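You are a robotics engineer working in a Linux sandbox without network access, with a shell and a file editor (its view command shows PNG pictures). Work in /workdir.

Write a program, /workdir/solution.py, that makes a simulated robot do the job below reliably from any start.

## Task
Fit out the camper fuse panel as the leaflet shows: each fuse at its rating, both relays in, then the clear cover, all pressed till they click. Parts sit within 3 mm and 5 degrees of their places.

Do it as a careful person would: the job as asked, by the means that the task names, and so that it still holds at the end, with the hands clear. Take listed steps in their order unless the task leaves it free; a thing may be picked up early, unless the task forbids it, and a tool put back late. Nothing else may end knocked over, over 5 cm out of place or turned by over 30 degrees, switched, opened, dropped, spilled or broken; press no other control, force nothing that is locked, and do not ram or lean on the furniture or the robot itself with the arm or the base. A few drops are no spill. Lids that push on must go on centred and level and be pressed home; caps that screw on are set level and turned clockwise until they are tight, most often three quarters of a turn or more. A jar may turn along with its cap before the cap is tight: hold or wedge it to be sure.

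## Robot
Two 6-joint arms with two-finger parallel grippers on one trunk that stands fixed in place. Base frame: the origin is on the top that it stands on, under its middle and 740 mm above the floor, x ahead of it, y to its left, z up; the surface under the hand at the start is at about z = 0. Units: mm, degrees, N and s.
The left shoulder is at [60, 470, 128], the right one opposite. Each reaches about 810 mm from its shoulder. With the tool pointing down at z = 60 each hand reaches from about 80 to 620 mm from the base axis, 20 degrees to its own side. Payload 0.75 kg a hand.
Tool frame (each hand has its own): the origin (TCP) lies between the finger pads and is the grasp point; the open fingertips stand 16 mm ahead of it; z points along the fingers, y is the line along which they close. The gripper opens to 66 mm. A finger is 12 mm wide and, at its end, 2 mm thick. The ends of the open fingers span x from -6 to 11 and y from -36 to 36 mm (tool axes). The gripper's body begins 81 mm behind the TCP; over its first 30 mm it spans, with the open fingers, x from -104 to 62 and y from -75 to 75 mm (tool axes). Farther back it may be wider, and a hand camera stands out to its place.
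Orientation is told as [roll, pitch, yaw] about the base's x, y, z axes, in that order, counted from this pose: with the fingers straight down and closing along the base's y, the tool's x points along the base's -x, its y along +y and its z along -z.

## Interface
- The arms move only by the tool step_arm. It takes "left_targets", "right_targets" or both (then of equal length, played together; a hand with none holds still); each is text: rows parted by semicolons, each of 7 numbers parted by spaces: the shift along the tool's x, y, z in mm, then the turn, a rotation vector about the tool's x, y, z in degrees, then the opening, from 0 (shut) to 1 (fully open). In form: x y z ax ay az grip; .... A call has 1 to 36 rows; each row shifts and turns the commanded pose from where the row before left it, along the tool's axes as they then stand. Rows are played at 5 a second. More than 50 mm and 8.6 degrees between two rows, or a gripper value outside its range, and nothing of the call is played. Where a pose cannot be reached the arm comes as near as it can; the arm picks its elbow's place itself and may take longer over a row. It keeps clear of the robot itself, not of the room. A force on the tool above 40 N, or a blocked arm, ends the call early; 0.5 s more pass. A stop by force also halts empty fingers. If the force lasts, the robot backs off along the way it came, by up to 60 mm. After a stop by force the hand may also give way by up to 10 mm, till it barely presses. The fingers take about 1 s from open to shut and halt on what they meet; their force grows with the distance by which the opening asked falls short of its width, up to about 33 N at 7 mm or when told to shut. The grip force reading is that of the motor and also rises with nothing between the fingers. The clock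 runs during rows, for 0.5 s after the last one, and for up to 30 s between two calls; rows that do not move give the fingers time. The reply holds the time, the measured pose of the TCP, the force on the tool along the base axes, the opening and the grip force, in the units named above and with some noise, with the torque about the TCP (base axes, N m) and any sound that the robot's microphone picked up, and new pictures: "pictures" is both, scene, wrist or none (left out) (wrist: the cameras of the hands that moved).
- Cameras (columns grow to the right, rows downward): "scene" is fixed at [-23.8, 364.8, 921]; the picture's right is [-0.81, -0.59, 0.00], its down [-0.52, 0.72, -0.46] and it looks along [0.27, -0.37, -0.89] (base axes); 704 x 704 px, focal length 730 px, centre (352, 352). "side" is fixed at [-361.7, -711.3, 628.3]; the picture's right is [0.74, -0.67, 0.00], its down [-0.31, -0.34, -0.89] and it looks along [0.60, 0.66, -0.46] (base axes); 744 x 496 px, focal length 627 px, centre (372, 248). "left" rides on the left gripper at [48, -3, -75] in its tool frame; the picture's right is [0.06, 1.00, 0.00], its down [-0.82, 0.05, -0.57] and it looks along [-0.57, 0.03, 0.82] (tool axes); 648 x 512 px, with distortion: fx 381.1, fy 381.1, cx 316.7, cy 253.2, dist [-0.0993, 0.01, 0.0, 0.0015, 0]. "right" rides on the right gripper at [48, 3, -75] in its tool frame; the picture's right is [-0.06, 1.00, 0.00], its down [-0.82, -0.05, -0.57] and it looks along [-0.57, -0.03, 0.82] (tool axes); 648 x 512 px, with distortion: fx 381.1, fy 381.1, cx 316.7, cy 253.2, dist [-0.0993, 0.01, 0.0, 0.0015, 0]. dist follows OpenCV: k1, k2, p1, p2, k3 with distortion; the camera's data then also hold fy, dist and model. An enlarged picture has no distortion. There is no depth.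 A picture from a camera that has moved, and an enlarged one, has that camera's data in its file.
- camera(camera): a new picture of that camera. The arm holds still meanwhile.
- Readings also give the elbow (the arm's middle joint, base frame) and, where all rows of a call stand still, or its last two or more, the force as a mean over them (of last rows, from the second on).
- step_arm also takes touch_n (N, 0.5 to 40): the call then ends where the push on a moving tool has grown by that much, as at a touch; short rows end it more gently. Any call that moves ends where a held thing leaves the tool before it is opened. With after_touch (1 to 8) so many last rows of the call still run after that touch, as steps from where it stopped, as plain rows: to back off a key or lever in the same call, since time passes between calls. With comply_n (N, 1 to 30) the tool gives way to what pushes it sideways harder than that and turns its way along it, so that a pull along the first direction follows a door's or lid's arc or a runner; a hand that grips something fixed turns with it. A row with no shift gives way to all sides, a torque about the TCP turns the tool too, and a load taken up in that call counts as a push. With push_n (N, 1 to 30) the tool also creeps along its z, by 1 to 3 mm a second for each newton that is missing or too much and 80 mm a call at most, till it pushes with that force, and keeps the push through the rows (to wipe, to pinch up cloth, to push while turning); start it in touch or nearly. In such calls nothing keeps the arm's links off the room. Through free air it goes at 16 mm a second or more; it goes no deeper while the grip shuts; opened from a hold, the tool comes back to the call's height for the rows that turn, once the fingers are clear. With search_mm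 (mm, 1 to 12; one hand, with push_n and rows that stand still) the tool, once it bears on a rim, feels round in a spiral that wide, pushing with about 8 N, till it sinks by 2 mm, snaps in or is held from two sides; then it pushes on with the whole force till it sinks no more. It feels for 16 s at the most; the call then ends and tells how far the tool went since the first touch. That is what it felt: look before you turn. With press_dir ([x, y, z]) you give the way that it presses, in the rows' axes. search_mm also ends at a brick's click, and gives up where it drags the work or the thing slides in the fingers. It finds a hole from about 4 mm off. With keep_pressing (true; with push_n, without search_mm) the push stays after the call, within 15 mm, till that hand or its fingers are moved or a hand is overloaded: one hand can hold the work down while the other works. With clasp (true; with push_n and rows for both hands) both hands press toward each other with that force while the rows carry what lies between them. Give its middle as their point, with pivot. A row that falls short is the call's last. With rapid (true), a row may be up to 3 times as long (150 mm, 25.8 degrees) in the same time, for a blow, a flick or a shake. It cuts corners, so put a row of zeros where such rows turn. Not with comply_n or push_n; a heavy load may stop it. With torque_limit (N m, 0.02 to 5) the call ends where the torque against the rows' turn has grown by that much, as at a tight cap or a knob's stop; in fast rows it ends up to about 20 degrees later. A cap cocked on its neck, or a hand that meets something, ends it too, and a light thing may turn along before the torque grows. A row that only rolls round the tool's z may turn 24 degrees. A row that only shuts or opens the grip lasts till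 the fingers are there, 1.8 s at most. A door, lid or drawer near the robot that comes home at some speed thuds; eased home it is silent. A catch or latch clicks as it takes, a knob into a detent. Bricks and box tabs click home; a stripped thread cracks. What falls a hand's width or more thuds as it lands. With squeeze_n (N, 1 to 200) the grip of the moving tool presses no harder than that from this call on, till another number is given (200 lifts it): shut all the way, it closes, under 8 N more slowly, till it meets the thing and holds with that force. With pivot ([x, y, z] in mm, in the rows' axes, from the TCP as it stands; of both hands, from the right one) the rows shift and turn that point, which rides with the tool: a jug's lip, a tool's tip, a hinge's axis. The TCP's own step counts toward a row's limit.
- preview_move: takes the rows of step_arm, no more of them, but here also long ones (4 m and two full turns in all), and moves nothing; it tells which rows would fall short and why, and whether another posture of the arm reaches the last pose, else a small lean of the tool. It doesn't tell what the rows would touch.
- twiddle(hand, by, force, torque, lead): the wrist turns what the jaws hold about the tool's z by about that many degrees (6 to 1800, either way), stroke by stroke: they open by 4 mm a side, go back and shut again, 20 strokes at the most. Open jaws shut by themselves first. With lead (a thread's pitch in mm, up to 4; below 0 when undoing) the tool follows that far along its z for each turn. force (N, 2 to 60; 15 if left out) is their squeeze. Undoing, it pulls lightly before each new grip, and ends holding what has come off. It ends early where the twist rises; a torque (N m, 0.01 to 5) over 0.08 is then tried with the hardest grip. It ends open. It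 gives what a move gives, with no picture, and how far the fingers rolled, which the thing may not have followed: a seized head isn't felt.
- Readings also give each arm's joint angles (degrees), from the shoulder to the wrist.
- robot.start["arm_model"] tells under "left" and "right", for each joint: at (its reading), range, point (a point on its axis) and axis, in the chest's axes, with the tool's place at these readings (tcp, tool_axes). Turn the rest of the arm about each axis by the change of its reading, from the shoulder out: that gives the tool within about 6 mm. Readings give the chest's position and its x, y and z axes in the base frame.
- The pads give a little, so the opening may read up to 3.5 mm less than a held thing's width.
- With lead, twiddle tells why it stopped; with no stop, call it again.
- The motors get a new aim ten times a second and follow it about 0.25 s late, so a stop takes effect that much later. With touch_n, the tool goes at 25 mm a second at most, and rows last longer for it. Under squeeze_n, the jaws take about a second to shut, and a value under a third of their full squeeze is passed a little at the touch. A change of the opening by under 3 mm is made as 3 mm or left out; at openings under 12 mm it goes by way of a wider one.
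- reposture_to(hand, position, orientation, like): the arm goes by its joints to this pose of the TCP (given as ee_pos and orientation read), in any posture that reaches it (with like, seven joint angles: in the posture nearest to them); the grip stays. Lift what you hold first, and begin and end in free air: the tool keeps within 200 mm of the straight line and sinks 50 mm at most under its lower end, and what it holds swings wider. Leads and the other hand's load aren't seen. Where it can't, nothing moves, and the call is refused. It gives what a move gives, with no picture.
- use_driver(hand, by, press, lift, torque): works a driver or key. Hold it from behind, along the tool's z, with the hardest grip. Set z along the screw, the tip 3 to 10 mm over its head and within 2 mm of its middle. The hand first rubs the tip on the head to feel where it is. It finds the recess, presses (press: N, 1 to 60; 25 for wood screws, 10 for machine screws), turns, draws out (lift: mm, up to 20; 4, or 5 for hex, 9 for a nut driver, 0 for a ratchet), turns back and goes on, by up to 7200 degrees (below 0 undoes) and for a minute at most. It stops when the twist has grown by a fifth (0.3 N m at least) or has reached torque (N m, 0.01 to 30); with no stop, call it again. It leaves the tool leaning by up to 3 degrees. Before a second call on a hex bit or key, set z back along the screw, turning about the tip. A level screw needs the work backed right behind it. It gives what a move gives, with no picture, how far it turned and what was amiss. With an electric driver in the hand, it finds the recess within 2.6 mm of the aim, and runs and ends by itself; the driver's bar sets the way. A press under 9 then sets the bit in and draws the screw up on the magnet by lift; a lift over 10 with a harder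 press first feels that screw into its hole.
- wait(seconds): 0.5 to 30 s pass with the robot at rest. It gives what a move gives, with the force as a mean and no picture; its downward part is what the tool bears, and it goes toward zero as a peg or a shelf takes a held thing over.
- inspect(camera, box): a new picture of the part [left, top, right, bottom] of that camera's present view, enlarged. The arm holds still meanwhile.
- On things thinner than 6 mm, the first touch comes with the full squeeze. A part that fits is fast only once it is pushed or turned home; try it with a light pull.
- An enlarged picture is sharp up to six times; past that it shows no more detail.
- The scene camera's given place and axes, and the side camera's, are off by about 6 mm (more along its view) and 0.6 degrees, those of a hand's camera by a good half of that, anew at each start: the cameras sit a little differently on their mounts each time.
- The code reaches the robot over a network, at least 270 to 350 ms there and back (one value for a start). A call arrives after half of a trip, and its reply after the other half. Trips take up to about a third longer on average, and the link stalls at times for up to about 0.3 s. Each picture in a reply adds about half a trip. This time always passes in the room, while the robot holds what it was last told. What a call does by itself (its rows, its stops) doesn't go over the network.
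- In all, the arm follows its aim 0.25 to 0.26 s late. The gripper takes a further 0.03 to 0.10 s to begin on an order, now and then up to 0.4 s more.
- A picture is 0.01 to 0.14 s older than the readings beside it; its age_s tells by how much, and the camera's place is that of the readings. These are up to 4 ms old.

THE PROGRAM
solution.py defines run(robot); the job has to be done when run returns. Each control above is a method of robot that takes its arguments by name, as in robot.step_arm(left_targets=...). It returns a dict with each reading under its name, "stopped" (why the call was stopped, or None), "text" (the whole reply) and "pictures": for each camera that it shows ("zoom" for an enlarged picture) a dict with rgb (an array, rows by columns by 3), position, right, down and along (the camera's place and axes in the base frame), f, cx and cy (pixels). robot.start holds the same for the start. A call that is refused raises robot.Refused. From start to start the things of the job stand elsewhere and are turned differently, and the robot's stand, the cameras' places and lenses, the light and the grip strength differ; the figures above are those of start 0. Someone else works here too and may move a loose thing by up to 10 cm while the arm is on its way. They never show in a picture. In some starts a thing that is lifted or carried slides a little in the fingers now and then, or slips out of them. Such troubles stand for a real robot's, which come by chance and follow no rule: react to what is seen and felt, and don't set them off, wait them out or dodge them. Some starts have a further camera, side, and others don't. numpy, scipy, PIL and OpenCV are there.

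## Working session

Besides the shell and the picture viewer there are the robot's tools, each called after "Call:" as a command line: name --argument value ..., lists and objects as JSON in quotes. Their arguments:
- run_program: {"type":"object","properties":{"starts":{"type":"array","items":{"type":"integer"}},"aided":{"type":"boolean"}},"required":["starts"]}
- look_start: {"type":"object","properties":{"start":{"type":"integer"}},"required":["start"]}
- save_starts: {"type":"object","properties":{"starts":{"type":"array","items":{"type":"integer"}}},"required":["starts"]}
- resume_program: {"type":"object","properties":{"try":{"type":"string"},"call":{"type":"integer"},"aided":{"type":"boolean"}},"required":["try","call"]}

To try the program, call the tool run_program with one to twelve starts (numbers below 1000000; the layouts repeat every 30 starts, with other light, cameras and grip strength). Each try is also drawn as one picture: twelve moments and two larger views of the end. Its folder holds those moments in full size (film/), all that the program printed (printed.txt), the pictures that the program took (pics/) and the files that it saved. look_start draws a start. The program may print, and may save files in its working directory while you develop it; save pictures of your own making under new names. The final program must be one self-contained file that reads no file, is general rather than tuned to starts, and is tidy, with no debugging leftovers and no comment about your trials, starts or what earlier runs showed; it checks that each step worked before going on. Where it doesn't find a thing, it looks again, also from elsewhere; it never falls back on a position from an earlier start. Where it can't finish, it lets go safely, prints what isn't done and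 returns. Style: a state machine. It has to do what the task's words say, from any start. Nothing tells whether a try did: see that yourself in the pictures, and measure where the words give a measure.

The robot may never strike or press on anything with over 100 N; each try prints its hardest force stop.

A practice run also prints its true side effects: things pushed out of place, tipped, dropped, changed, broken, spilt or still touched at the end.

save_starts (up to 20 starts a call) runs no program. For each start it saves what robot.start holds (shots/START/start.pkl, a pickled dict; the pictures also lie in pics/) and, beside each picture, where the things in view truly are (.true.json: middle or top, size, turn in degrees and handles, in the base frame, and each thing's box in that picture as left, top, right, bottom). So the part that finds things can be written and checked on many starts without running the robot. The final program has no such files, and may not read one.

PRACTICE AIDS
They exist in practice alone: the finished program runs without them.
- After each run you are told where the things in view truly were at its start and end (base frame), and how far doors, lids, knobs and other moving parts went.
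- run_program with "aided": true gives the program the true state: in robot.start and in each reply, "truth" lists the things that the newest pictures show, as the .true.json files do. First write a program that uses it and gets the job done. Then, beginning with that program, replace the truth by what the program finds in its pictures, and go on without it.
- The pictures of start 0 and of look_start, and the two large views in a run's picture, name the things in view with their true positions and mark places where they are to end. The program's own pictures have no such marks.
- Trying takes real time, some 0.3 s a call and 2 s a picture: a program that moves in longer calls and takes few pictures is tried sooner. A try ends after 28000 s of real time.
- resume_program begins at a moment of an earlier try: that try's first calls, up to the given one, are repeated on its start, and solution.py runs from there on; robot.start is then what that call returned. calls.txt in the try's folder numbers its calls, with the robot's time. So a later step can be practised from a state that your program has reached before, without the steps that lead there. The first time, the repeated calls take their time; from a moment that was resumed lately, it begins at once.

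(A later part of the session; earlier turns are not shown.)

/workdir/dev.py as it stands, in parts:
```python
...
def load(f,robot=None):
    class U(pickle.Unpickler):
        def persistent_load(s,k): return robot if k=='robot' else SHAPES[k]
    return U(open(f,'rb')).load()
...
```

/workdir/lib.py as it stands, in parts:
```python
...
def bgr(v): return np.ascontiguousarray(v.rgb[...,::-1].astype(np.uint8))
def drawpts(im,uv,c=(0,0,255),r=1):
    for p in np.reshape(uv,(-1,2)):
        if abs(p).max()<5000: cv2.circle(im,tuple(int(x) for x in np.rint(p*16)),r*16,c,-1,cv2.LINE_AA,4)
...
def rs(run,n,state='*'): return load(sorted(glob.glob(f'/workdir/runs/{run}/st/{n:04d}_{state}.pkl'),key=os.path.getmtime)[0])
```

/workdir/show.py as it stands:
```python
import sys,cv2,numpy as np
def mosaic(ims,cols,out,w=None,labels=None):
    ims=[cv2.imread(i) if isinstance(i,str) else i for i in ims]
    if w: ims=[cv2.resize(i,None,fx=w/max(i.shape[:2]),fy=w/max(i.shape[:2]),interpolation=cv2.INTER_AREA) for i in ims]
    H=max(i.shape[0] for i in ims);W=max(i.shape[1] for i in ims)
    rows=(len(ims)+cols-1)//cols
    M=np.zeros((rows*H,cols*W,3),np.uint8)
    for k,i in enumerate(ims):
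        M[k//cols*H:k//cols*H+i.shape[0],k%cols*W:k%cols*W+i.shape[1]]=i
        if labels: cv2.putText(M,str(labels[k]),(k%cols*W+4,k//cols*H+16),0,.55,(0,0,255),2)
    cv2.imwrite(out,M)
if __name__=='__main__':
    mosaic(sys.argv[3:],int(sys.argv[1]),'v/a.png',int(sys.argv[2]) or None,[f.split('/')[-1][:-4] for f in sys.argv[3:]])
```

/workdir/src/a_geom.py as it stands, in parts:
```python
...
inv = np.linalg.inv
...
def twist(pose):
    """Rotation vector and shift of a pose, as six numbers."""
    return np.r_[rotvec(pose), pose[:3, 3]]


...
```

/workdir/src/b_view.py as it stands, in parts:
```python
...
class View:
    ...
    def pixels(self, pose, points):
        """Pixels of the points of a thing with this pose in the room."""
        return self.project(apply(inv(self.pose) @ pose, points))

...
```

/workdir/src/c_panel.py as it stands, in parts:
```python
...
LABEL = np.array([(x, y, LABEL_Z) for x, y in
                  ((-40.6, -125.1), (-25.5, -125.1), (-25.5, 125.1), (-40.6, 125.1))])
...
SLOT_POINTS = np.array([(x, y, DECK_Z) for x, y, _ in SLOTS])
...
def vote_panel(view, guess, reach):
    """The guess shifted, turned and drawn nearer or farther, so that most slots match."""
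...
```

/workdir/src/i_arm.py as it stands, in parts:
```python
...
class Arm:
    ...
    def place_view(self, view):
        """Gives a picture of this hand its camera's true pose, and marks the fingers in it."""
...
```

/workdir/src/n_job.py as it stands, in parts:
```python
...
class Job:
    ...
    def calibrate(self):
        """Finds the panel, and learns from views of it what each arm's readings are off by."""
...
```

```bash
cd /workdir && python sm.py 042 | cut -c1-900
```

```text
== 042_start20
30 A fuse t=0: STA0 SUR3 CAL22 LOC40 q.84 l0>0/0.0 PIC42 INS53 seek(0.5,0.4,z6.2) PRE65 snap h-0.6/F23
50 A fuse t=182: LOC80 q.92 l0>0/0.0 PIC82 INS93 seek(0.4,0.5,z6.0) PRE105 snap h-1.0/F26
20 A fuse t=264: LOC123 q.87 l0>0/0.0 PIC125 INS136 seek(0.2,0.1,z6.0) PRE148 snap h-0.8/F23
60 A fuse t=342: LOC163 q.80 l10>10/0.1 PIC165 INS177 seek(-0.7,-0.2,z4.4) PRE188 snap h-0.8/F26
40 A fuse t=423: LOC204 q.89 l-10>-10/0.5 PIC206 INS220 seek(0.4,0.4,z4.1) PRE231 snap h-0.8/F28
first relay t=514: LOC248 q.74 r0>0/4.2S PIC251 SET262 LOC275 q.83 r-35>55/2.7 PIC277 INS289 t/o seek(0.1,2.1,z5.7) short PRE307 short snap h0.0/F25
second relay t=690: LOC328 q.75 r45>-45/4.0S PIC330 SET345 LOC357 q.72 r0>0/0.0 PIC359 INS373 seek(-0.2,-0.1,z6.0) PRE389 snap h0.9/F25
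cover t=841: LOC406 q.93 r-10>-10/0.1 PIC408 q.99 INS422 snap seek(0.3,1.6,z-0.6) PRE432 h0.6/F22
 t=920: FIN445
== 042_start23
30 A fuse t=0: STA0 SUR3 CAL22 SUR37 CAL56 LOC71 q.86 r0>0/0.4 PIC73 INS85 seek(-0.1,0.0,z6.9) PRE96 snap h-0.6/F25
50 A fuse t=271: LOC112 q.62 r0>0/0.0 PIC114 INS127 seek(0.0,-0.3,z5.8) PRE141 snap h-0.6/F25
20 A fuse t=350: LOC156 q.88 r20>20/0.5 PIC158 INS171 seek(-0.1,-0.0,z6.1) PRE182 snap h-1.3/F26
60 A fuse t=425: LOC200 q.73 r28>28/1.2 PIC202 INS215 seek(-0.5,-0.9,z8.5) PRE228 snap h-0.2/F29
40 A fuse t=519: LOC248 q.00 SUR250 LOC269 q.91 r0>0/0.4 PIC271 INS285 t/o seek(-0.2,-0.5,z4.6) PRE298 snap h-0.7/F25
first relay t=668: LOC318 q.78 r45>-45/4.0S PIC320 SET333 LOC345 q.81 r0>0/0.0 PIC347 INS358 seek(-0.0,-0.3,z4.5) PRE371 snap h-0.4/F27
second relay t=817: LOC391 q.78 r45>-45/4.0S PIC393 slip(4d,4mm) SET405 LOC415 q.83 r0>0/0.0 PIC417 INS431 t/o seek(0.0,-0.8,z4.5) PRE445 snap h0.4/F29
cover t=984: LOC468 q.83 r0>0/0.0 PIC470 q.93 r0>0/0.0 PIC472 q.76 r-10>-10/0.1 PIC474 q.65 r0>0/0.0 PIC477 q.87 r0>0/0.0 PIC480 q.84 r0>0/0.0 PIC482 q.96 r0>0/0.0 PIC485 q.98 INS496 snap seek(0.5,-7.1,z-2.9) PRE507 h-0.5/F22
 t=1117: FIN521
== 042_start24
30 A fuse t=0: STA0 SUR3 CAL22 short LOC40 q.87 l-10>-10/0.1 PIC42 INS55 seek(-0.7,0.5,z5.3) PRE70 snap h0.5/F25
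50 A fuse t=195: LOC86 q.91 l20>20/0.5 PIC88 INS102 seek(-0.4,0.1,z7.4) PRE115 snap h-0.5/F25
20 A fuse t=277: LOC132 q.93 l28>28/1.0 PIC134 INS146 seek(-0.7,-0.8,z6.4) PRE158 snap h-0.1/F25
60 A fuse t=364: LOC178 q.77 l35>35/1.6 PIC181 INS193 slip(37d,7mm) seek(-1.6,14.0,z11.4) PUT203 SET206 LOC219 q.90 l45>-45/2.5 PIC221 INS237 seek(-0.3,2.4,z8.0) PRE255 snap h0.2/F25
40 A fuse t=586: LOC273 q.91 r20>20/0.8 PIC275 INS285 seek(-1.0,-0.7,z7.0) PRE298 snap h0.3/F25
first relay t=656: LOC313 q.71 r0>0/4.2S PIC315 SET326 LOC338 q.81 r-35>55/2.7 PIC340 PUT355 SET358 LOC369 q.78 r55>-35/2.7 PIC371 INS384 seek(0.3,-1.3,z6.5) PRE397 snap h0.5/F26
second relay t=868: LOC412 q.79 r0>0/5.2S PIC414 SET425 LOC437 q.83 r55>-35/2.7 PIC439 INS454 seek(-0.1,-1.1,z5.4) PRE466 snap h0.1/F26
cover t=1022: LOC484 q.92 r0>0/0.0 PIC486 q.97 INS500 snap seek(-0.1,0.1,z-1.0) PRE511 h0.1/F22
 t=1100: FIN522
== 042_start25
30 A fuse t=0: STA0 SUR3 CAL22 LOC37 q.71 l0>0/0.0 PIC39 INS49 seek(-0.5,-0.3,z4.4) PRE60 snap h0.9/F23
50 A fuse t=168: LOC77 q.85 l10>10/0.1 PIC79 INS92 t/o seek(-0.4,-0.1,z5.6) PRE107 short snap h0.3/F23
20 A fuse t=263: LOC129 q.92 l-10>-10/0.3 PIC131 INS145 t/o seek(-0.2,0.2,z4.6) PRE159 short snap h0.8/F25
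60 A fuse t=365: LOC177 q.64 l20>20/0.8 PIC179 INS192 slip(5d,1mm) seek(-0.5,-0.2,z6.8) short PRE211 snap h-0.5/F23
40 A fuse t=459: LOC225 q.91 r20>20/0.9 PIC227 short INS239 seek(-0.7,-0.5,z6.5) PRE252 snap h0.5/F25
first relay t=542: LOC267 q.73 r0>0/4.2S PIC269 SET283 LOC296 q.81 r55>-35/2.7 PIC298 INS311 seek(0.2,-1.4,z6.5) PRE326 snap h0.1/F25
second relay t=692: LOC342 q.72 r45>-45/4.0S PIC344 SET357 LOC369 q.70 r0>0/0.0 PIC371 INS385 seek(-0.3,-0.5,z6.0) PRE397 snap h1.3/F27
cover t=841: LOC415 q.87 r0>0/0.0 PIC417 q.91 INS429 snap seek(0.2,-0.7,z-0.9) PRE438 h0.4/F22
 t=920: FIN450
== 042_start26
30 A fuse t=0: STA0 SUR3 CAL22 LOC39 q.72 l0>0/0.0 PIC41 INS55 seek(0.3,0.2,z7.2) PRE67 snap h-0.8/F26
50 A fuse t=182: LOC83 q.90 l0>0/0.0 PIC85 INS99 seek(0.2,0.3,z4.8) PRE111 snap h-0.8/F23
20 A fuse t=275: LOC126 q.91 l0>0/0.0 PIC128 INS142 t/o seek(0.3,0.3,z5.5) short PRE161 snap h-0.7/F26
60 A fuse t=378: LOC174 q.00 SUR177 LOC196 q.67 l-10>-10/0.1 PIC198 INS209 seek(0.6,0.5,z5.2) PRE224 snap h-0.7/F26
40 A fuse t=511: LOC242 q.91 r10>10/0.5 PIC244 short INS259 seek(0.1,0.2,z7.1) PRE272 snap h-1.1/F23
first relay t=592: LOC285 q.77 r0>0/6.1S PIC287 slip(2d,3mm) SET302 LOC313 q.70 r45>-45/2.5 PIC315 INS327 t/o seek(-1.2,0.4,z5.0) PRE341 snap h-0.2/F25
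second relay t=739: LOC358 q.94 l0>0/4.0S PIC360 slip(1d,3mm) SET377 LOC390 q.82 r45>-45/2.9 PIC392 INS407 seek(-0.9,0.0,z6.2) PRE420 snap h-0.4/F27
cover t=912: LOC439 q.89 r-10>-10/0.1 PIC441 q.93 slip(3d,3mm) INS457 seek(-1.0,-1.7,z-0.0) PRE468 snap h-0.2/F23
 t=1015: FIN485
== 042_start27
30 A fuse t=0: STA0 SUR3 CAL22 LOC39 q.75 l0>0/0.0 PIC41 INS55 seek(0.4,0.8,z7.0) PRE69 snap h-0.2/F26
50 A fuse t=189: LOC86 q.86 l0>0/0.0 PIC88 INS101 t/o seek(0.7,-0.2,z5.1) PRE115 short snap h-0.1/F25
20 A fuse t=288: LOC131 q.81 l0>0/0.0 PIC133 INS146 seek(0.7,0.4,z5.9) PRE162 snap h-0.1/F26 short
60 A fuse t=379: LOC182 short q.62 l-10>-10/0.1 PIC185 INS195 seek(0.4,0.7,z4.6) PRE206 snap h-0.1/F26
40 A fuse t=460: LOC230 q.84 r10>10/0.5 PIC232 LOC243 q.84 l45>-45/20.8S PIC245 SET261 LOC273 q.89 l0>0/4.4S PIC275 SET285 LOC296 q.77 l0>0/4.5S PIC298 SET308 LOC319 q.75 r45>-45/2.9 PIC321 INS337 seek(-1.1,0.3,z7.0) PRE351 snap h-0.0/F25
first relay t=734: LOC366 q.65 r0>0/4.6S PIC368 SET382 LOC394 q.76 r-35>55/2.7 PIC396 INS411 t/o slip(6d,1mm) seek(-1.6,1.3,z5.5) PRE427 short snap h1.7/F25 short
second relay t=906: LOC449 q.82 r0>0/6.2S PIC451 SET463 LOC473 q.74 r55>-35/2.7 PIC475 INS490 t/o seek(-0.6,0.5,z4.4) PRE504 snap h-0.0/F25
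cover t=1053: LOC520 q.89 r-10>-10/0.3 PIC522 q.98 INS536 snap seek(-0.6,1.1,z-1.3) PRE547 h0.5/F22
 t=1145: FIN562
== 042_start28
30 A fuse t=0: STA0 SUR3 CAL22 LOC39 q.00 LOC41 q.55 l-10>-10/0.1 PIC43 slip(1d,3mm) INS55 t/o slip(9d,3mm) seek(1.9,0.1,z14.7) t/o slip(22d,3mm) seek(0.4,-8.9,z14.4) PUT80 SET83 LOC96 q.68 l-35>55/7.6 PIC98 !again LOC100 q.74 l0>0/4.0S PIC102 SET117 LOC130 q.33 SUR132 LOC152 q.74 l45>-45/2.9 PIC154 !again LOC158 q.00 SUR160 LOC180 q.74 l-35>55/3.1 PIC182 !again LOC185 q.76 l45>-45/3.3 PIC187 !again LOC190 q.00 SUR192 LOC212 q.74 l-35>55/3.9 PIC214 !again LOC217 q.68 l0>0/4.0S PIC219 !again LOC221 q.00 SUR223 LOC243 q.75 l0>0/4.4S PIC245 slip(4d,1mm) SET257 FIN275 <<Not done: 30 A fuse>> <<Not done: 50 A fuse>> <<Not done: 20 A fuse>> <<Not done: 60 A fuse>> <<Not done: 40 A fuse>> <<Not done: first relay>> <<Not done: second relay>> <<Not done: cover>>
== 042_start29
30 A fuse t=0: STA0 SUR3 CAL22 LOC39 q.88 l0>0/0.0 PIC41 INS54 seek(-0.5,-0.2,z5.7) PRE65 snap h-0.4/F25
50 A fuse t=173: LOC80 q.90 l10>10/0.1 PIC82 INS95 seek(-0.3,-0.0,z6.4) PRE108 snap h-0.1/F26
20 A fuse t=247: LOC123 q.92 l-10>-10/0.2 PIC125 INS139 slip(5d,2mm) seek(-0.3,0.5,z5.7) PRE154 snap h-0.1/F25
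60 A fuse t=336: LOC172 q.78 l20>20/0.6 PIC174 INS186 slip(5d,1mm) seek(-0.5,0.6,z6.0) PRE198 snap h-1.1/F25
40 A fuse t=412: LOC212 q.92 r20>20/0.9 PIC214 LOC224 q.87 r20>20/1.3 PIC226 slip(3d,3mm) INS239 t/o seek(-1.4,0.5,z4.7) PRE253 short snap h-0.7/F23
first relay t=528: LOC267 q.86 l45>-45/4.0S PIC269 SET285 LOC296 q.71 r0>0/0.4 PIC299 INS314 seek(-0.9,0.3,z4.8) PRE325 snap h0.1/F25
second relay t=703: LOC345 q.81 r35>-55/2.7 PIC347 INS361 seek(0.0,0.1,z4.2) PRE375 snap h0.2/F25
cover t=806: LOC391 q.79 r0>0/0.0 PIC393 q.93 slip(0d,3mm) INS407 t/o seek(0.8,3.7,z-1.4) PRE421 snap h0.1/F25
 t=908: FIN438
```

```bash
cd /workdir && grep -v "^       [fF]" runs/042_start28/log.txt | cut -c1-220 | head -90
```

```text
[0] t=0 start 30 A fuse 
[3] t=7 survey 30 A fuse left
[22] t=40 calibrate 30 A fuse right
     panel [  0.     0.     1.81 387.71 -91.48   0.  ]
      left 2 [ 4.91 -0.42  0.93 -4.48 -2.18  3.51] [-3.62 -2.28 -0.29 -7.94 -0.17  0.76] True resid [0.55 1.12 0.92 0.51 1.86 1.66]
      right 8 [ 2.12 -0.06 -0.04 -0.96  0.21 -1.02] [ 0.01  0.06  0.08  4.51 -1.92 -4.15] True resid [0.06 0.4  0.03 0.25 0.08 0.15]
[39] t=94 read 30 A fuse left
     leaflet [ -9.   575.31  27.4 ] holders [array([165. , 200. ,  92.5]), array([   0.,  265., -170.])] [('green', array([188.,  32.]), 1), ('red', array([175.,  -5.]), 1), ('yellow', array([205., 115.]), 3), ('blue', a
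[39] t=94 locate 30 A fuse left
     find_part v41 q=0.00 [168.67   5.6   38.92] up [0. 0. 1.] moved [-18.83 -26.9    8.92]
[41] t=111 locate 30 A fuse left
     find_part v43 q=0.55 [175.94  -4.68  30.7 ] up [ 0. -0.  1.] moved [ 0.94 -2.18  0.7 ]
[43] t=114 plan 30 A fuse left
     plan left -10 > -10 open 43 cost 0.1 final cpu 0.2
[43] t=114 pick 30 A fuse left
     find_again v45 q=0.38 fill=0.48 [-0.   -0.   -0.7  -4.25 -0.78  0.31]
     settle [-0.66  0.21 -0.43] [-0.46  0.07 -0.21] F [-3.9 13.   0.5]
     grip 28.1 27.2
     find_held v50 q=0.81 w=28.1 [-0.52 -0.6   0.4   1.69  2.8   2.68]
[51] t=129 carry 30 A fuse left
     find_held v52 q=0.84 w=27.9 [-2.42 -0.9  -0.6  -0.04 -0.49 -0.36]
     find_held v55 q=0.99 w=27.9 [ 1.89 -0.02  0.49 -0.08  0.6   0.74]
[55] t=144 insert 30 A fuse left
     panel here v56 None
     touch 9 [0.86 0.27 2.09] F [ 6.9 -4.7 12.4] rot [-0.45 -0.48 -0.08]
   !! 66 step ['the left tool went : [0.9, 3.2, -3.4]']
   !! 67 step ['stopped in row 3 (left hand): the force on the tool changed by as much as was asked; the commanded p']
     find_held v68 q=0.90 w=28.1 [ 9.14 -3.38 -2.81  0.41  0.55  3.28]
     SEEK [10.33 -3.05 -2.19 -2.58 -2.34 14.71] tip [1.86 0.13 2.23]
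     touch 5 [ 0.07 -2.58  3.29] F [  7.9 -11.2  14.9] rot [-0.39 -0.03 -0.25]
   !! 76 step ['the left tool went : [-0.2, -0.6, -5.0]']
   !! 77 step ['stopped in row 3 (left hand): the force on the tool changed by as much as was asked; the commanded p']
     find_held v78 q=0.87 w=28.1 [22.   -0.73 -2.12  0.22  1.01  3.28]
     SEEK [23.03  0.19 -1.27 -0.11  3.93 14.36] tip [ 0.38 -8.89  2.67]
[80] t=209 put_aside 30 A fuse left
     find_held v83 q=0.85 w=28.1 [-0.89  1.23 -1.13  0.02 -0.44 -0.08]
[83] t=224 set_down 30 A fuse left
     touch 9 [ 1.24 -2.18  2.35] F [ 7.9 -8.4 13.6] rot [-1.21 -1.23  0.49]
[96] t=243 locate 30 A fuse left
     find_part v98 q=0.68 [301.24  55.12  14.5 ] up [-1.  0.  0.] moved [  1.24 -24.88  -8.9 ]
[98] t=247 plan 30 A fuse left
     plan left -35 > 55 open 22 cost 7.6 final cpu 0.1
[98] t=247 pick 30 A fuse left
     find_again v100 q=0.24 fill=-0.30 None
[100] t=255 locate 30 A fuse left
     find_part v102 q=0.74 [303.51  70.76   4.45] up [-0. -1. -0.] moved [  2.28  15.64 -10.05]
[102] t=259 plan 30 A fuse left
     plan left 0 > 0 open 43 cost 4.0 ('station', array([290.73,  74.65,   4.45]), array([ 0., -1.,  0.])) cpu 0.5
[102] t=259 pick 30 A fuse left
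     find_again v104 q=0.44 fill=0.75 [ 0.   -1.43 -0.    9.69  0.25  1.73]
     settle [-0.44 -1.64  2.57] [-0.17 -1.44  2.46] F [ 2.7 -5.5 18.4]
     grip 28.1 26.7
     find_held v111 q=0.79 w=28.1 [ 2.7   0.1  -3.44  1.44 -1.85  1.61]
[112] t=281 carry 30 A fuse left
     find_held v113 q=0.75 w=27.9 [ 0.61  0.59  0.55 -0.18  0.1   0.02]
     find_held v117 q=0.88 w=27.9 [-3.34 -0.39 -2.15  0.13 -0.17 -0.2 ]
[117] t=300 set_down 30 A fuse left
     touch 9 [-0.09 -0.64  1.58] F [ 0.7 -2.9 16.2] rot [-0.76 -0.71  0.06]
[130] t=319 locate 30 A fuse left
     find_part v132 q=0.33 [300.76  80.5   14.5 ] up [ 1.  0. -0.] moved [ 0.76  0.5  10.05]
[132] t=321 survey 30 A fuse left
[152] t=362 read 30 A fuse right
     leaflet [ -9.   575.31  27.4 ] holders [array([168., 200.,  90.]), array([   0.,  265., -170.])] [('green', array([305., 122.]), 1), ('red', array([175.,  -2.]), 1), ('yellow', array([208., 115.]), 3), ('blue', arra
[152] t=362 locate 30 A fuse right
     find_part v154 q=0.74 [304.69  90.04   4.45] up [-0. -1. -0.] moved [ -0.31 -32.46 -25.55]
[154] t=373 plan 30 A fuse right
     plan left 45 > -45 open 43 cost 2.9 final cpu 0.0
[154] t=373 pick 30 A fuse right
     find_again v158 q=0.23 fill=-0.36 None
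[158] t=390 locate 30 A fuse left
     find_part v160 q=0.00 [303.29  76.8   11.55] up [0. 0. 1.] moved [ -1.39 -13.24   7.1 ]
[160] t=396 survey 30 A fuse left
[180] t=436 read 30 A fuse right
     leaflet [ -9.   575.31  27.4 ] holders [array([168. , 200. ,  92.5]), array([   0.,  265., -170.])] [('green', array([305., 112.]), 1), ('red', array([175.,  -5.]), 1), ('yellow', array([205., 118.]), 3), ('blue', a
[180] t=436 locate 30 A fuse right
     find_part v182 q=0.74 [304.89  89.94   4.45] up [-0. -1. -0.] moved [ -0.11 -22.56 -25.55]
[182] t=447 plan 30 A fuse right
     plan left -35 > 55 open 43 cost 3.1 final cpu 0.0
[182] t=447 pick 30 A fuse right
     find_again v185 q=0.42 fill=-0.14 None
[185] t=460 locate 30 A fuse left
     find_part v187 q=0.76 [312.11  82.07   4.45] up [ 0. -1.  0.] moved [ 7.22 -7.87 -0.  ]
[187] t=466 plan 30 A fuse left
     plan left 45 > -45 open 43 cost 3.3 final cpu 0.0
[187] t=466 pick 30 A fuse left
     find_again v190 q=0.45 fill=-0.33 None
[190] t=478 locate 30 A fuse left
     find_part v192 q=0.00 [291.92  79.97  17.74] up [0. 0. 1.] moved [-20.2   -2.1   13.29]
[192] t=483 survey 30 A fuse left
[212] t=523 read 30 A fuse right
```

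View /workdir/runs/042_start28/film.png

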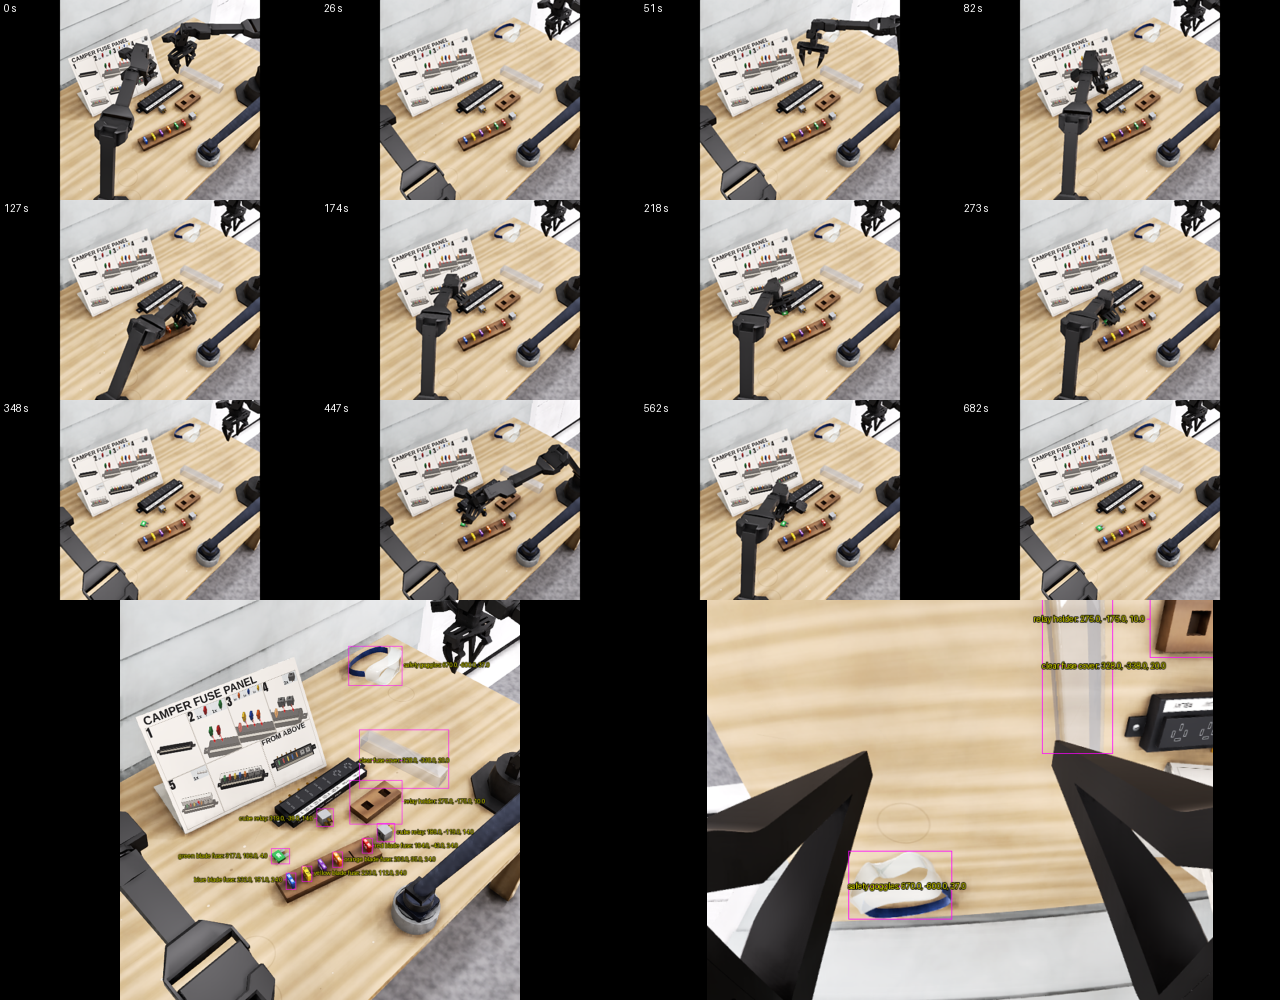

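```bash
cd /workdir && cat t46.py; grep -h -A3 "calibrate" runs/042_start23/log.txt | cut -c1-200; ls runs/042_start28/st | head -60 | tr '\n' ' '
```

```text
from lib import *
import lib
from multiprocessing import Pool
def one(r):
    fs=sorted(glob.glob(f'runs/{r}/st/0*_read.pkl')); 
    if not fs or not glob.glob(f'runs/{r}/st/0022_calibrate.pkl'): return ''
    job,_=rs(r,22,'calibrate'); j2,_=load(fs[0])
    extra=j2.views[len(job.views):]
    for v in extra: v.arm=job.arms[v.arm.side=='right']
    it=iter(extra); out=[r]
    Job.go=lambda s,t:None
    def look(s):
        v=next(it); assert v.arm is s; return s.place_view(v)
    Arm.look=look
    tp=TP
    def mytp(v,g,reach,sig):
        t=tp(v,g,reach,sig)
        out.append(f'{v.arm.side[0]}{v.n}:'+('-' if t is None else f'{len(t[1])}'+(f'({(inv(g)@t[0])[1,3]:.0f})' if reach>20 else ''))); return t
    lib.track_panel=mytp; t0=time.process_time()
    try: res=job.calibrate()
    except (StopIteration,AssertionError): return ' '.join(out)+' OUT OF STEP'
    s=' '.join(out)+f' -> {res} {time.process_time()-t0:.0f}s {twist(job.bench.panel)[2:5]} was {twist(j2.bench.panel)[2:5]}'
    for a in job.arms: s+=f'\n       {a.side} {len(a.sightings)} {a.offsets} resid {abs(np.array([twist(inv(job.bench.panel)@a.true_pose(q)@a.camera@seen) for q,seen,w in a.sightings])).max(0)}'
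    return s
TP=track_panel
runs=[os.path.basename(x) for a in sys.argv[1:] for x in sorted(glob.glob('runs/'+a+('' if '_' in a else '_*')))]
with Pool(4,maxtasksperchild=1) as p:
    for s in p.imap(one,runs): print(s)
[22] t=41 calibrate 30 A fuse right
     panel [   0.      0.      0.08  395.25 -148.31    0.  ]
      left 1 [ 0.57  1.47 -0.31  0.17 -2.03  0.11] [-0.46  0.22 -0.17  1.17  0.81 -7.12] True resid [0. 0. 0. 0. 0. 0.]
      right 8 [ 0.18 -0.34  0.63  0.09  0.37 -1.1 ] [-0.21 -0.08  0.26 -4.59  0.3   2.53] True resid [0.05 0.42 0.03 0.26 0.18 0.27]
--
[56] t=129 calibrate 30 A fuse right
     panel [   0.      0.      0.22  395.3  -148.04    0.  ]
      left 2 [-0.57  0.08  0.14  0.85  2.62 -0.98] [-0.04  0.22 -0.17  1.3   0.94 -7.3 ] True resid [0.05 0.17 0.04 0.1  0.07 0.  ]
      right 8 [ 0.24 -0.25  0.51  0.05  0.42 -1.15] [-0.2  -0.1   0.24 -4.45  0.33  2.63] True resid [0.11 0.56 0.04 0.27 0.29 0.25]
0000_start.pkl 0003_survey.pkl 0022_calibrate.pkl 0039_locate.pkl 0039_read.pkl 0041_locate.pkl 0043_pick.pkl 0043_plan.pkl 0051_carry.pkl 0055_insert.pkl 0080_put_aside.pkl 0083_set_down.pkl 0096_locate.pkl 0098_pick.pkl 0098_plan.pkl 0100_locate.pkl 0102_pick.pkl 0102_plan.pkl 0112_carry.pkl 0117_set_down.pkl 0130_locate.pkl 0132_survey.pkl 0152_locate.pkl 0152_read.pkl 0154_pick.pkl 0154_plan.pkl 0158_locate.pkl 0160_survey.pkl 0180_locate.pkl 0180_read.pkl 0182_pick.pkl 0182_plan.pkl 0185_locate.pkl 0187_pick.pkl 0187_plan.pkl 0190_locate.pkl 0192_survey.pkl 0212_locate.pkl 0212_read.pkl 0214_pick.pkl 0214_plan.pkl 0217_locate.pkl 0219_pick.pkl 0219_plan.pkl 0221_locate.pkl 0223_survey.pkl 0243_locate.pkl 0243_read.pkl 0245_pick.pkl 0245_plan.pkl 0254_carry.pkl 0257_set_down.pkl 0275_finish.pkl v0005.pkl v0007.pkl v0009.pkl v0012.pkl v0014.pkl v0016.pkl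 v0018.pkl 
```

```bash
cd /workdir && for r in runs/03[6-9]_* runs/04[0-2]_*; do [ -f $r/log.txt ] && { echo -n "$(basename $r) "; grep -A3 "calibrate" $r/log.txt | grep -E "^      (left|right)" | awk '{printf "%s %s ", $1, $2} ' ; grep -E "^      (left|right) [0-9]" $r/log.txt | sed 's/.*resid//' | tr -d '\n'; echo; }; done
```

```text
036_start10 left 6 right 7  [0.09 0.29 0.03 0.22 0.23 0.39] [0.25 1.01 0.1  0.44 0.26 0.26]
036_start11 left 5 right 8  [0.18 0.29 0.08 0.3  0.27 0.49] [0.08 0.47 0.06 0.33 0.18 0.23]
036_start13 left 5 right 8  [0.07 0.32 0.04 0.16 0.16 0.09] [0.12 0.54 0.09 0.32 0.09 0.24]
036_start14 left 4 right 7  [0.07 0.35 0.04 0.23 0.1  0.18] [0.11 0.34 0.04 0.28 0.05 0.23]
036_start16 left 5 right 8  [0.11 0.28 0.03 0.16 0.19 0.28] [0.09 0.46 0.05 0.26 0.12 0.27]
036_start2 left 5 right 9  [0.12 0.22 0.06 0.09 0.2  0.2 ] [0.27 1.02 0.09 0.58 0.54 0.48]
036_start5 left 4 right 7  [0.11 0.31 0.04 0.43 0.34 0.4 ] [0.17 0.5  0.07 0.28 0.37 0.53]
036_start8 left 3 right 8  [0.36 0.05 0.12 0.34 0.87 0.46] [0.11 0.3  0.03 0.21 0.13 0.23]
037_start2 
040_start13 left 5 right 8  [0.06 0.27 0.02 0.16 0.16 0.21] [0.15 0.64 0.1  0.47 0.15 0.28]
040_start17 left 6 right 7  [0.07 0.58 0.03 0.42 0.12 0.16] [0.21 0.69 0.11 0.35 0.12 0.16]
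040_start18 left 4 right 8  [0.03 0.22 0.02 0.16 0.17 0.21] [0.05 0.39 0.03 0.27 0.17 0.29]
040_start19 left 5 right 8  [0.07 0.27 0.02 0.25 0.1  0.19] [0.11 0.28 0.05 0.24 0.23 0.12]
040_start20 left 6 right 6  [0.39 0.53 0.21 0.26 0.33 0.19] [0.18 0.66 0.11 0.42 0.29 0.11]
040_start21 left 4  [1.25 0.79 0.11 0.97 6.59 5.82] [0.2  0.64 0.15 0.43 0.59 0.6 ]
041_start13 left 5 right 8  [0.06 0.28 0.04 0.12 0.17 0.11] [0.11 0.65 0.09 0.41 0.16 0.29]
041_start15 left 4 right 8  [0.04 0.29 0.04 0.18 0.1  0.07] [0.19 0.75 0.07 0.42 0.38 0.38]
041_start17 left 6 right 7  [0.06 0.56 0.03 0.44 0.16 0.15] [0.16 0.62 0.09 0.35 0.1  0.18]
041_start18 left 4 right 8  [0.07 0.26 0.03 0.17 0.22 0.26] [0.07 0.35 0.03 0.28 0.15 0.23]
041_start19 left 5 right 8  [0.1  0.27 0.02 0.15 0.13 0.09] [0.14 0.31 0.05 0.15 0.34 0.2 ]
041_start20 left 6 right 6  [0.22 0.58 0.13 0.52 0.32 0.54] [0.11 0.65 0.06 0.35 0.11 0.3 ]
041_start21 left 5 right 8  [0.16 0.43 0.02 0.24 0.2  0.35] [0.28 0.73 0.13 0.32 0.27 0.22]
041_start22 left 4 right 8  [0.06 0.28 0.05 0.2  0.15 0.12] [0.18 0.49 0.09 0.21 0.2  0.25]
042_start20 left 5 right 6  [0.05 0.48 0.02 0.22 0.1  0.22] [0.16 0.73 0.11 0.45 0.22 0.2 ]
042_start23 left 1 right 8 left 2 right 8  [0. 0. 0. 0. 0. 0.] [0.05 0.42 0.03 0.26 0.18 0.27] [0.05 0.17 0.04 0.1  0.07 0.  ] [0.11 0.56 0.04 0.27 0.29 0.25]
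042_start24 left 4  [0.1  0.2  0.05 0.2  0.25 0.25] [0.03 0.29 0.02 0.25 0.13 0.18]
042_start25 left 4 right 7  [0.02 0.41 0.03 0.33 0.16 0.14] [0.08 0.38 0.05 0.18 0.14 0.27]
042_start26 left 6 right 7  [0.04 0.39 0.03 0.2  0.16 0.15] [0.08 0.31 0.05 0.27 0.14 0.1 ]
042_start27 left 6 right 7  [0.07 0.2  0.03 0.12 0.11 0.1 ] [0.16 0.45 0.13 0.33 0.13 0.11]
042_start28 left 2 right 8  [0.55 1.12 0.92 0.51 1.86 1.66] [0.06 0.4  0.03 0.25 0.08 0.15]
042_start29 left 5 right 8  [0.15 0.25 0.11 0.06 0.27 0.26] [0.15 0.47 0.06 0.3  0.28 0.27]
```

```bash
cd /workdir && python t46.py 042_start28 042_start23 042_start24 036_start8; cat > t60.py <<'E'
from lib import *
ims=[];lab=[]
for r in sys.argv[1:]:
    fs=sorted(glob.glob(f'runs/{r}/st/v00[0-3]*.pkl'))
    for f in fs:
        v=load(f)
        if v.arm.side=='left': ims.append(bgr(v)); lab.append(f'{r[-2:]} {v.n}')
mosaic(ims,4,'v/a.png',400,lab)
E
python t60.py 042_start28 042_start23
```

```text
042_start28 r22:18(1) r24:18(-1) r26:10(0) r28:13(1) r30:17(0) l33:18(28) l35:5(-7) l37:4(23) l39:7(20) l5:- l7:- l9:2 r12:9 r14:- r16:- r18:18 r20:16 r22:18 r24:18 r26:10 r28:13 r30:17 l33:18 l35:5 l37:4 l39:7 -> read 7s [  1.81 387.71 -91.48] was [  1.81 387.71 -91.48]
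       left 2 [ 4.91 -0.42  0.93 -4.48 -2.18  3.51] resid [1.64 1.82 1.73 1.11 3.39 3.43]
       right 8 [ 2.12 -0.06 -0.04 -0.96  0.21 -1.02] resid [0.11 1.14 0.06 0.68 0.18 0.27]
042_start23 r22:18(1) r58:17(-0) r60:10(-0) r62:14(-0) r64:17(0) l67:8(15) l69:- l71:18(-13) l5:5 l7:- l9:- r12:13 r14:- r16:4 r18:18 r20:18 r22:18 r58:17 r60:10 r62:14 r64:17 l67:8 l69:- l71:18 -> read 6s [   0.15  394.91 -148.13] was [   0.22  395.3  -148.04]
       left 2 [-0.55  0.08  0.14  0.85  2.64 -1.01] resid [0.12 0.2  0.07 0.1  0.15 0.04]
       right 8 [ 0.25 -0.3   0.6   0.07  0.38 -1.08] resid [0.1  1.33 0.06 0.64 0.49 0.74]
042_start24 r22:18(-1) r24:18(2) r26:10(0) r28:14(-1) r30:17(0) l33:17(-12) l36:2(3) l38:16(3) l40:18(0) l5:11 l7:- l9:2 r12:11 r14:- r16:- r18:18 r20:17 r22:18 r24:18 r26:10 r28:14 r30:17 l33:17 l36:2 l38:16 l40:18 -> read 8s [  0.45 399.98 -98.01] was [  0.45 399.98 -98.01]
       left 4 [-1.58 -0.1  -0.32  4.14  1.84  0.36] resid [0.23 0.62 0.1  0.28 0.54 0.55]
       right 8 [-0.05 -0.04 -0.09  1.77 -0.5  -2.41] resid [0.06 0.62 0.04 0.53 0.2  0.47]
036_start8 r22:18(-2) r24:18(-1) r26:10(0) r28:14(1) r30:17(-1) l33:12(21) l35:15(-4) l5:6 l7:2 l9:- r12:11 r14:- r16:2 r18:18 r20:18 r22:18 r24:18 r26:10 r28:14 r30:17 l33:12 l35:15 -> read 7s [  -0.63  397.54 -155.55] was [  -0.63  397.54 -155.55]
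       left 3 [ 1.59  0.2   0.33 -2.48 -2.46  0.85] resid [0.81 0.23 0.29 0.41 1.78 0.98]
       right 8 [ 0.31  0.19 -0.17 -2.9   2.04 -4.28] resid [0.31 0.58 0.06 0.34 0.21 0.48]
```

View /workdir/v/a.png

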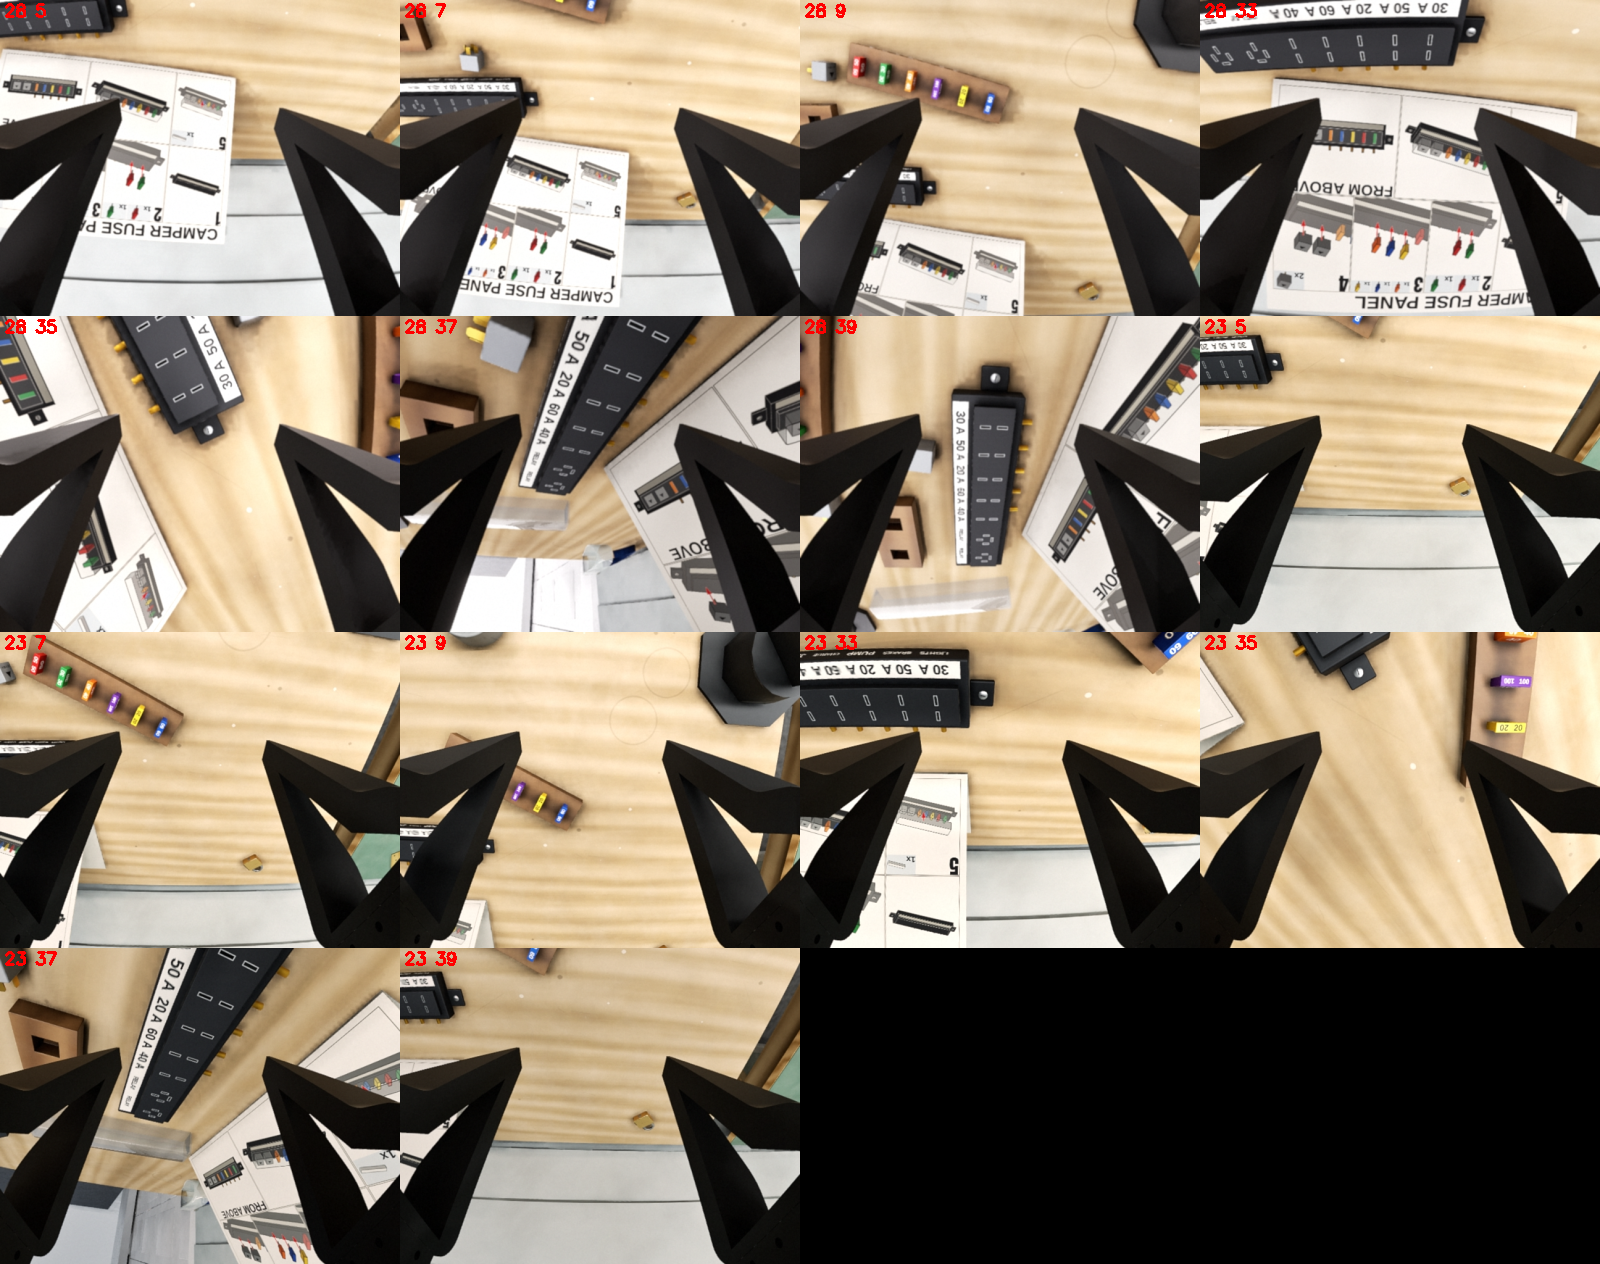

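```bash
cd /workdir && cat > t61.py <<'E'
from lib import *
import lib
r=sys.argv[1]
job,_=rs(r,22,'calibrate'); j2,_=load(sorted(glob.glob(f'runs/{r}/st/0*_calibrate.pkl'))[0])
fs=[f for f in sorted(glob.glob(f'runs/{r}/st/v00[2-3]*.pkl')) if 22<int(f[-8:-4])<=39]
extra=[load(f) for f in fs]
for v in extra: v.arm=job.arms[v.arm.side=='right']
it=iter(extra); ims=[]; lab=[]
Job.go=lambda s,t:None
Arm.look=lambda s:s.place_view(next(it))
tp=track_panel
def mytp(v,g,reach,sig):
    t=tp(v,g,reach,sig)
    if v.arm.side=='left' and reach>20:
        im=bgr(v); drawpts(im,v.pixels(g,SLOT_POINTS),(0,0,255),2); drawpts(im,v.pixels(g,LABEL),(0,0,255),2)
        p=vote_panel(v,g,reach); drawpts(im,v.pixels(p,SLOT_POINTS),(255,0,0),2)
        if t: drawpts(im,v.pixels(t[0],SLOT_POINTS),(0,255,0),2); drawpts(im,v.pixels(t[0],LABEL),(0,255,0),2)
        ims.append(im); lab.append(f'{v.n}')
        print(v.n,v.arm.offsets,v.arm.mount,twist(g)[2:5],None if t is None else (t[1],twist(inv(g)@t[0])))
    return t
lib.track_panel=mytp
try: job.calibrate()
except StopIteration: pass
mosaic(ims,2,'v/a.png',640,lab)
E
python t61.py 042_start28
```

```text
33 [0. 0. 0. 0. 0. 0.] [-0.24  0.12 -0.32 -3.92 -0.93  1.06] [  -0.53  400.88 -103.37] ([0, 1, 2, 3, 4, 5, 6, 7, 8, 9, 10, 11, 12, 13, 14, 15, 16, 17], array([ -0.1 ,   6.96,   5.09, -10.4 ,  27.76, -13.73]))
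35 [ 0.4   0.07 -1.09 -1.72 -1.93 -1.47] [-0.33 -0.61  0.56 -4.11 -1.09  1.13] [   0.01  400.54 -102.94] ([0, 1, 2, 3, 5], array([-1.45,  2.94, -2.02, -3.74, -6.68, 15.03]))
37 [ 0.4   0.07 -1.09 -1.72 -1.93 -1.47] [-0.33 -0.61  0.56 -4.11 -1.09  1.13] [   0.01  400.54 -102.94] ([3, 4, 5, 6], array([-2.37,  3.11, -0.21,  5.82, 23.16,  9.93]))
39 [ 0.4   0.07 -1.09 -1.72 -1.93 -1.47] [-0.33 -0.61  0.56 -4.11 -1.09  1.13] [   0.01  400.54 -102.94] ([2, 3, 4, 5, 15, 16, 17], array([-0.01,  4.68, -1.77, -5.79, 20.09, 10.45]))
```

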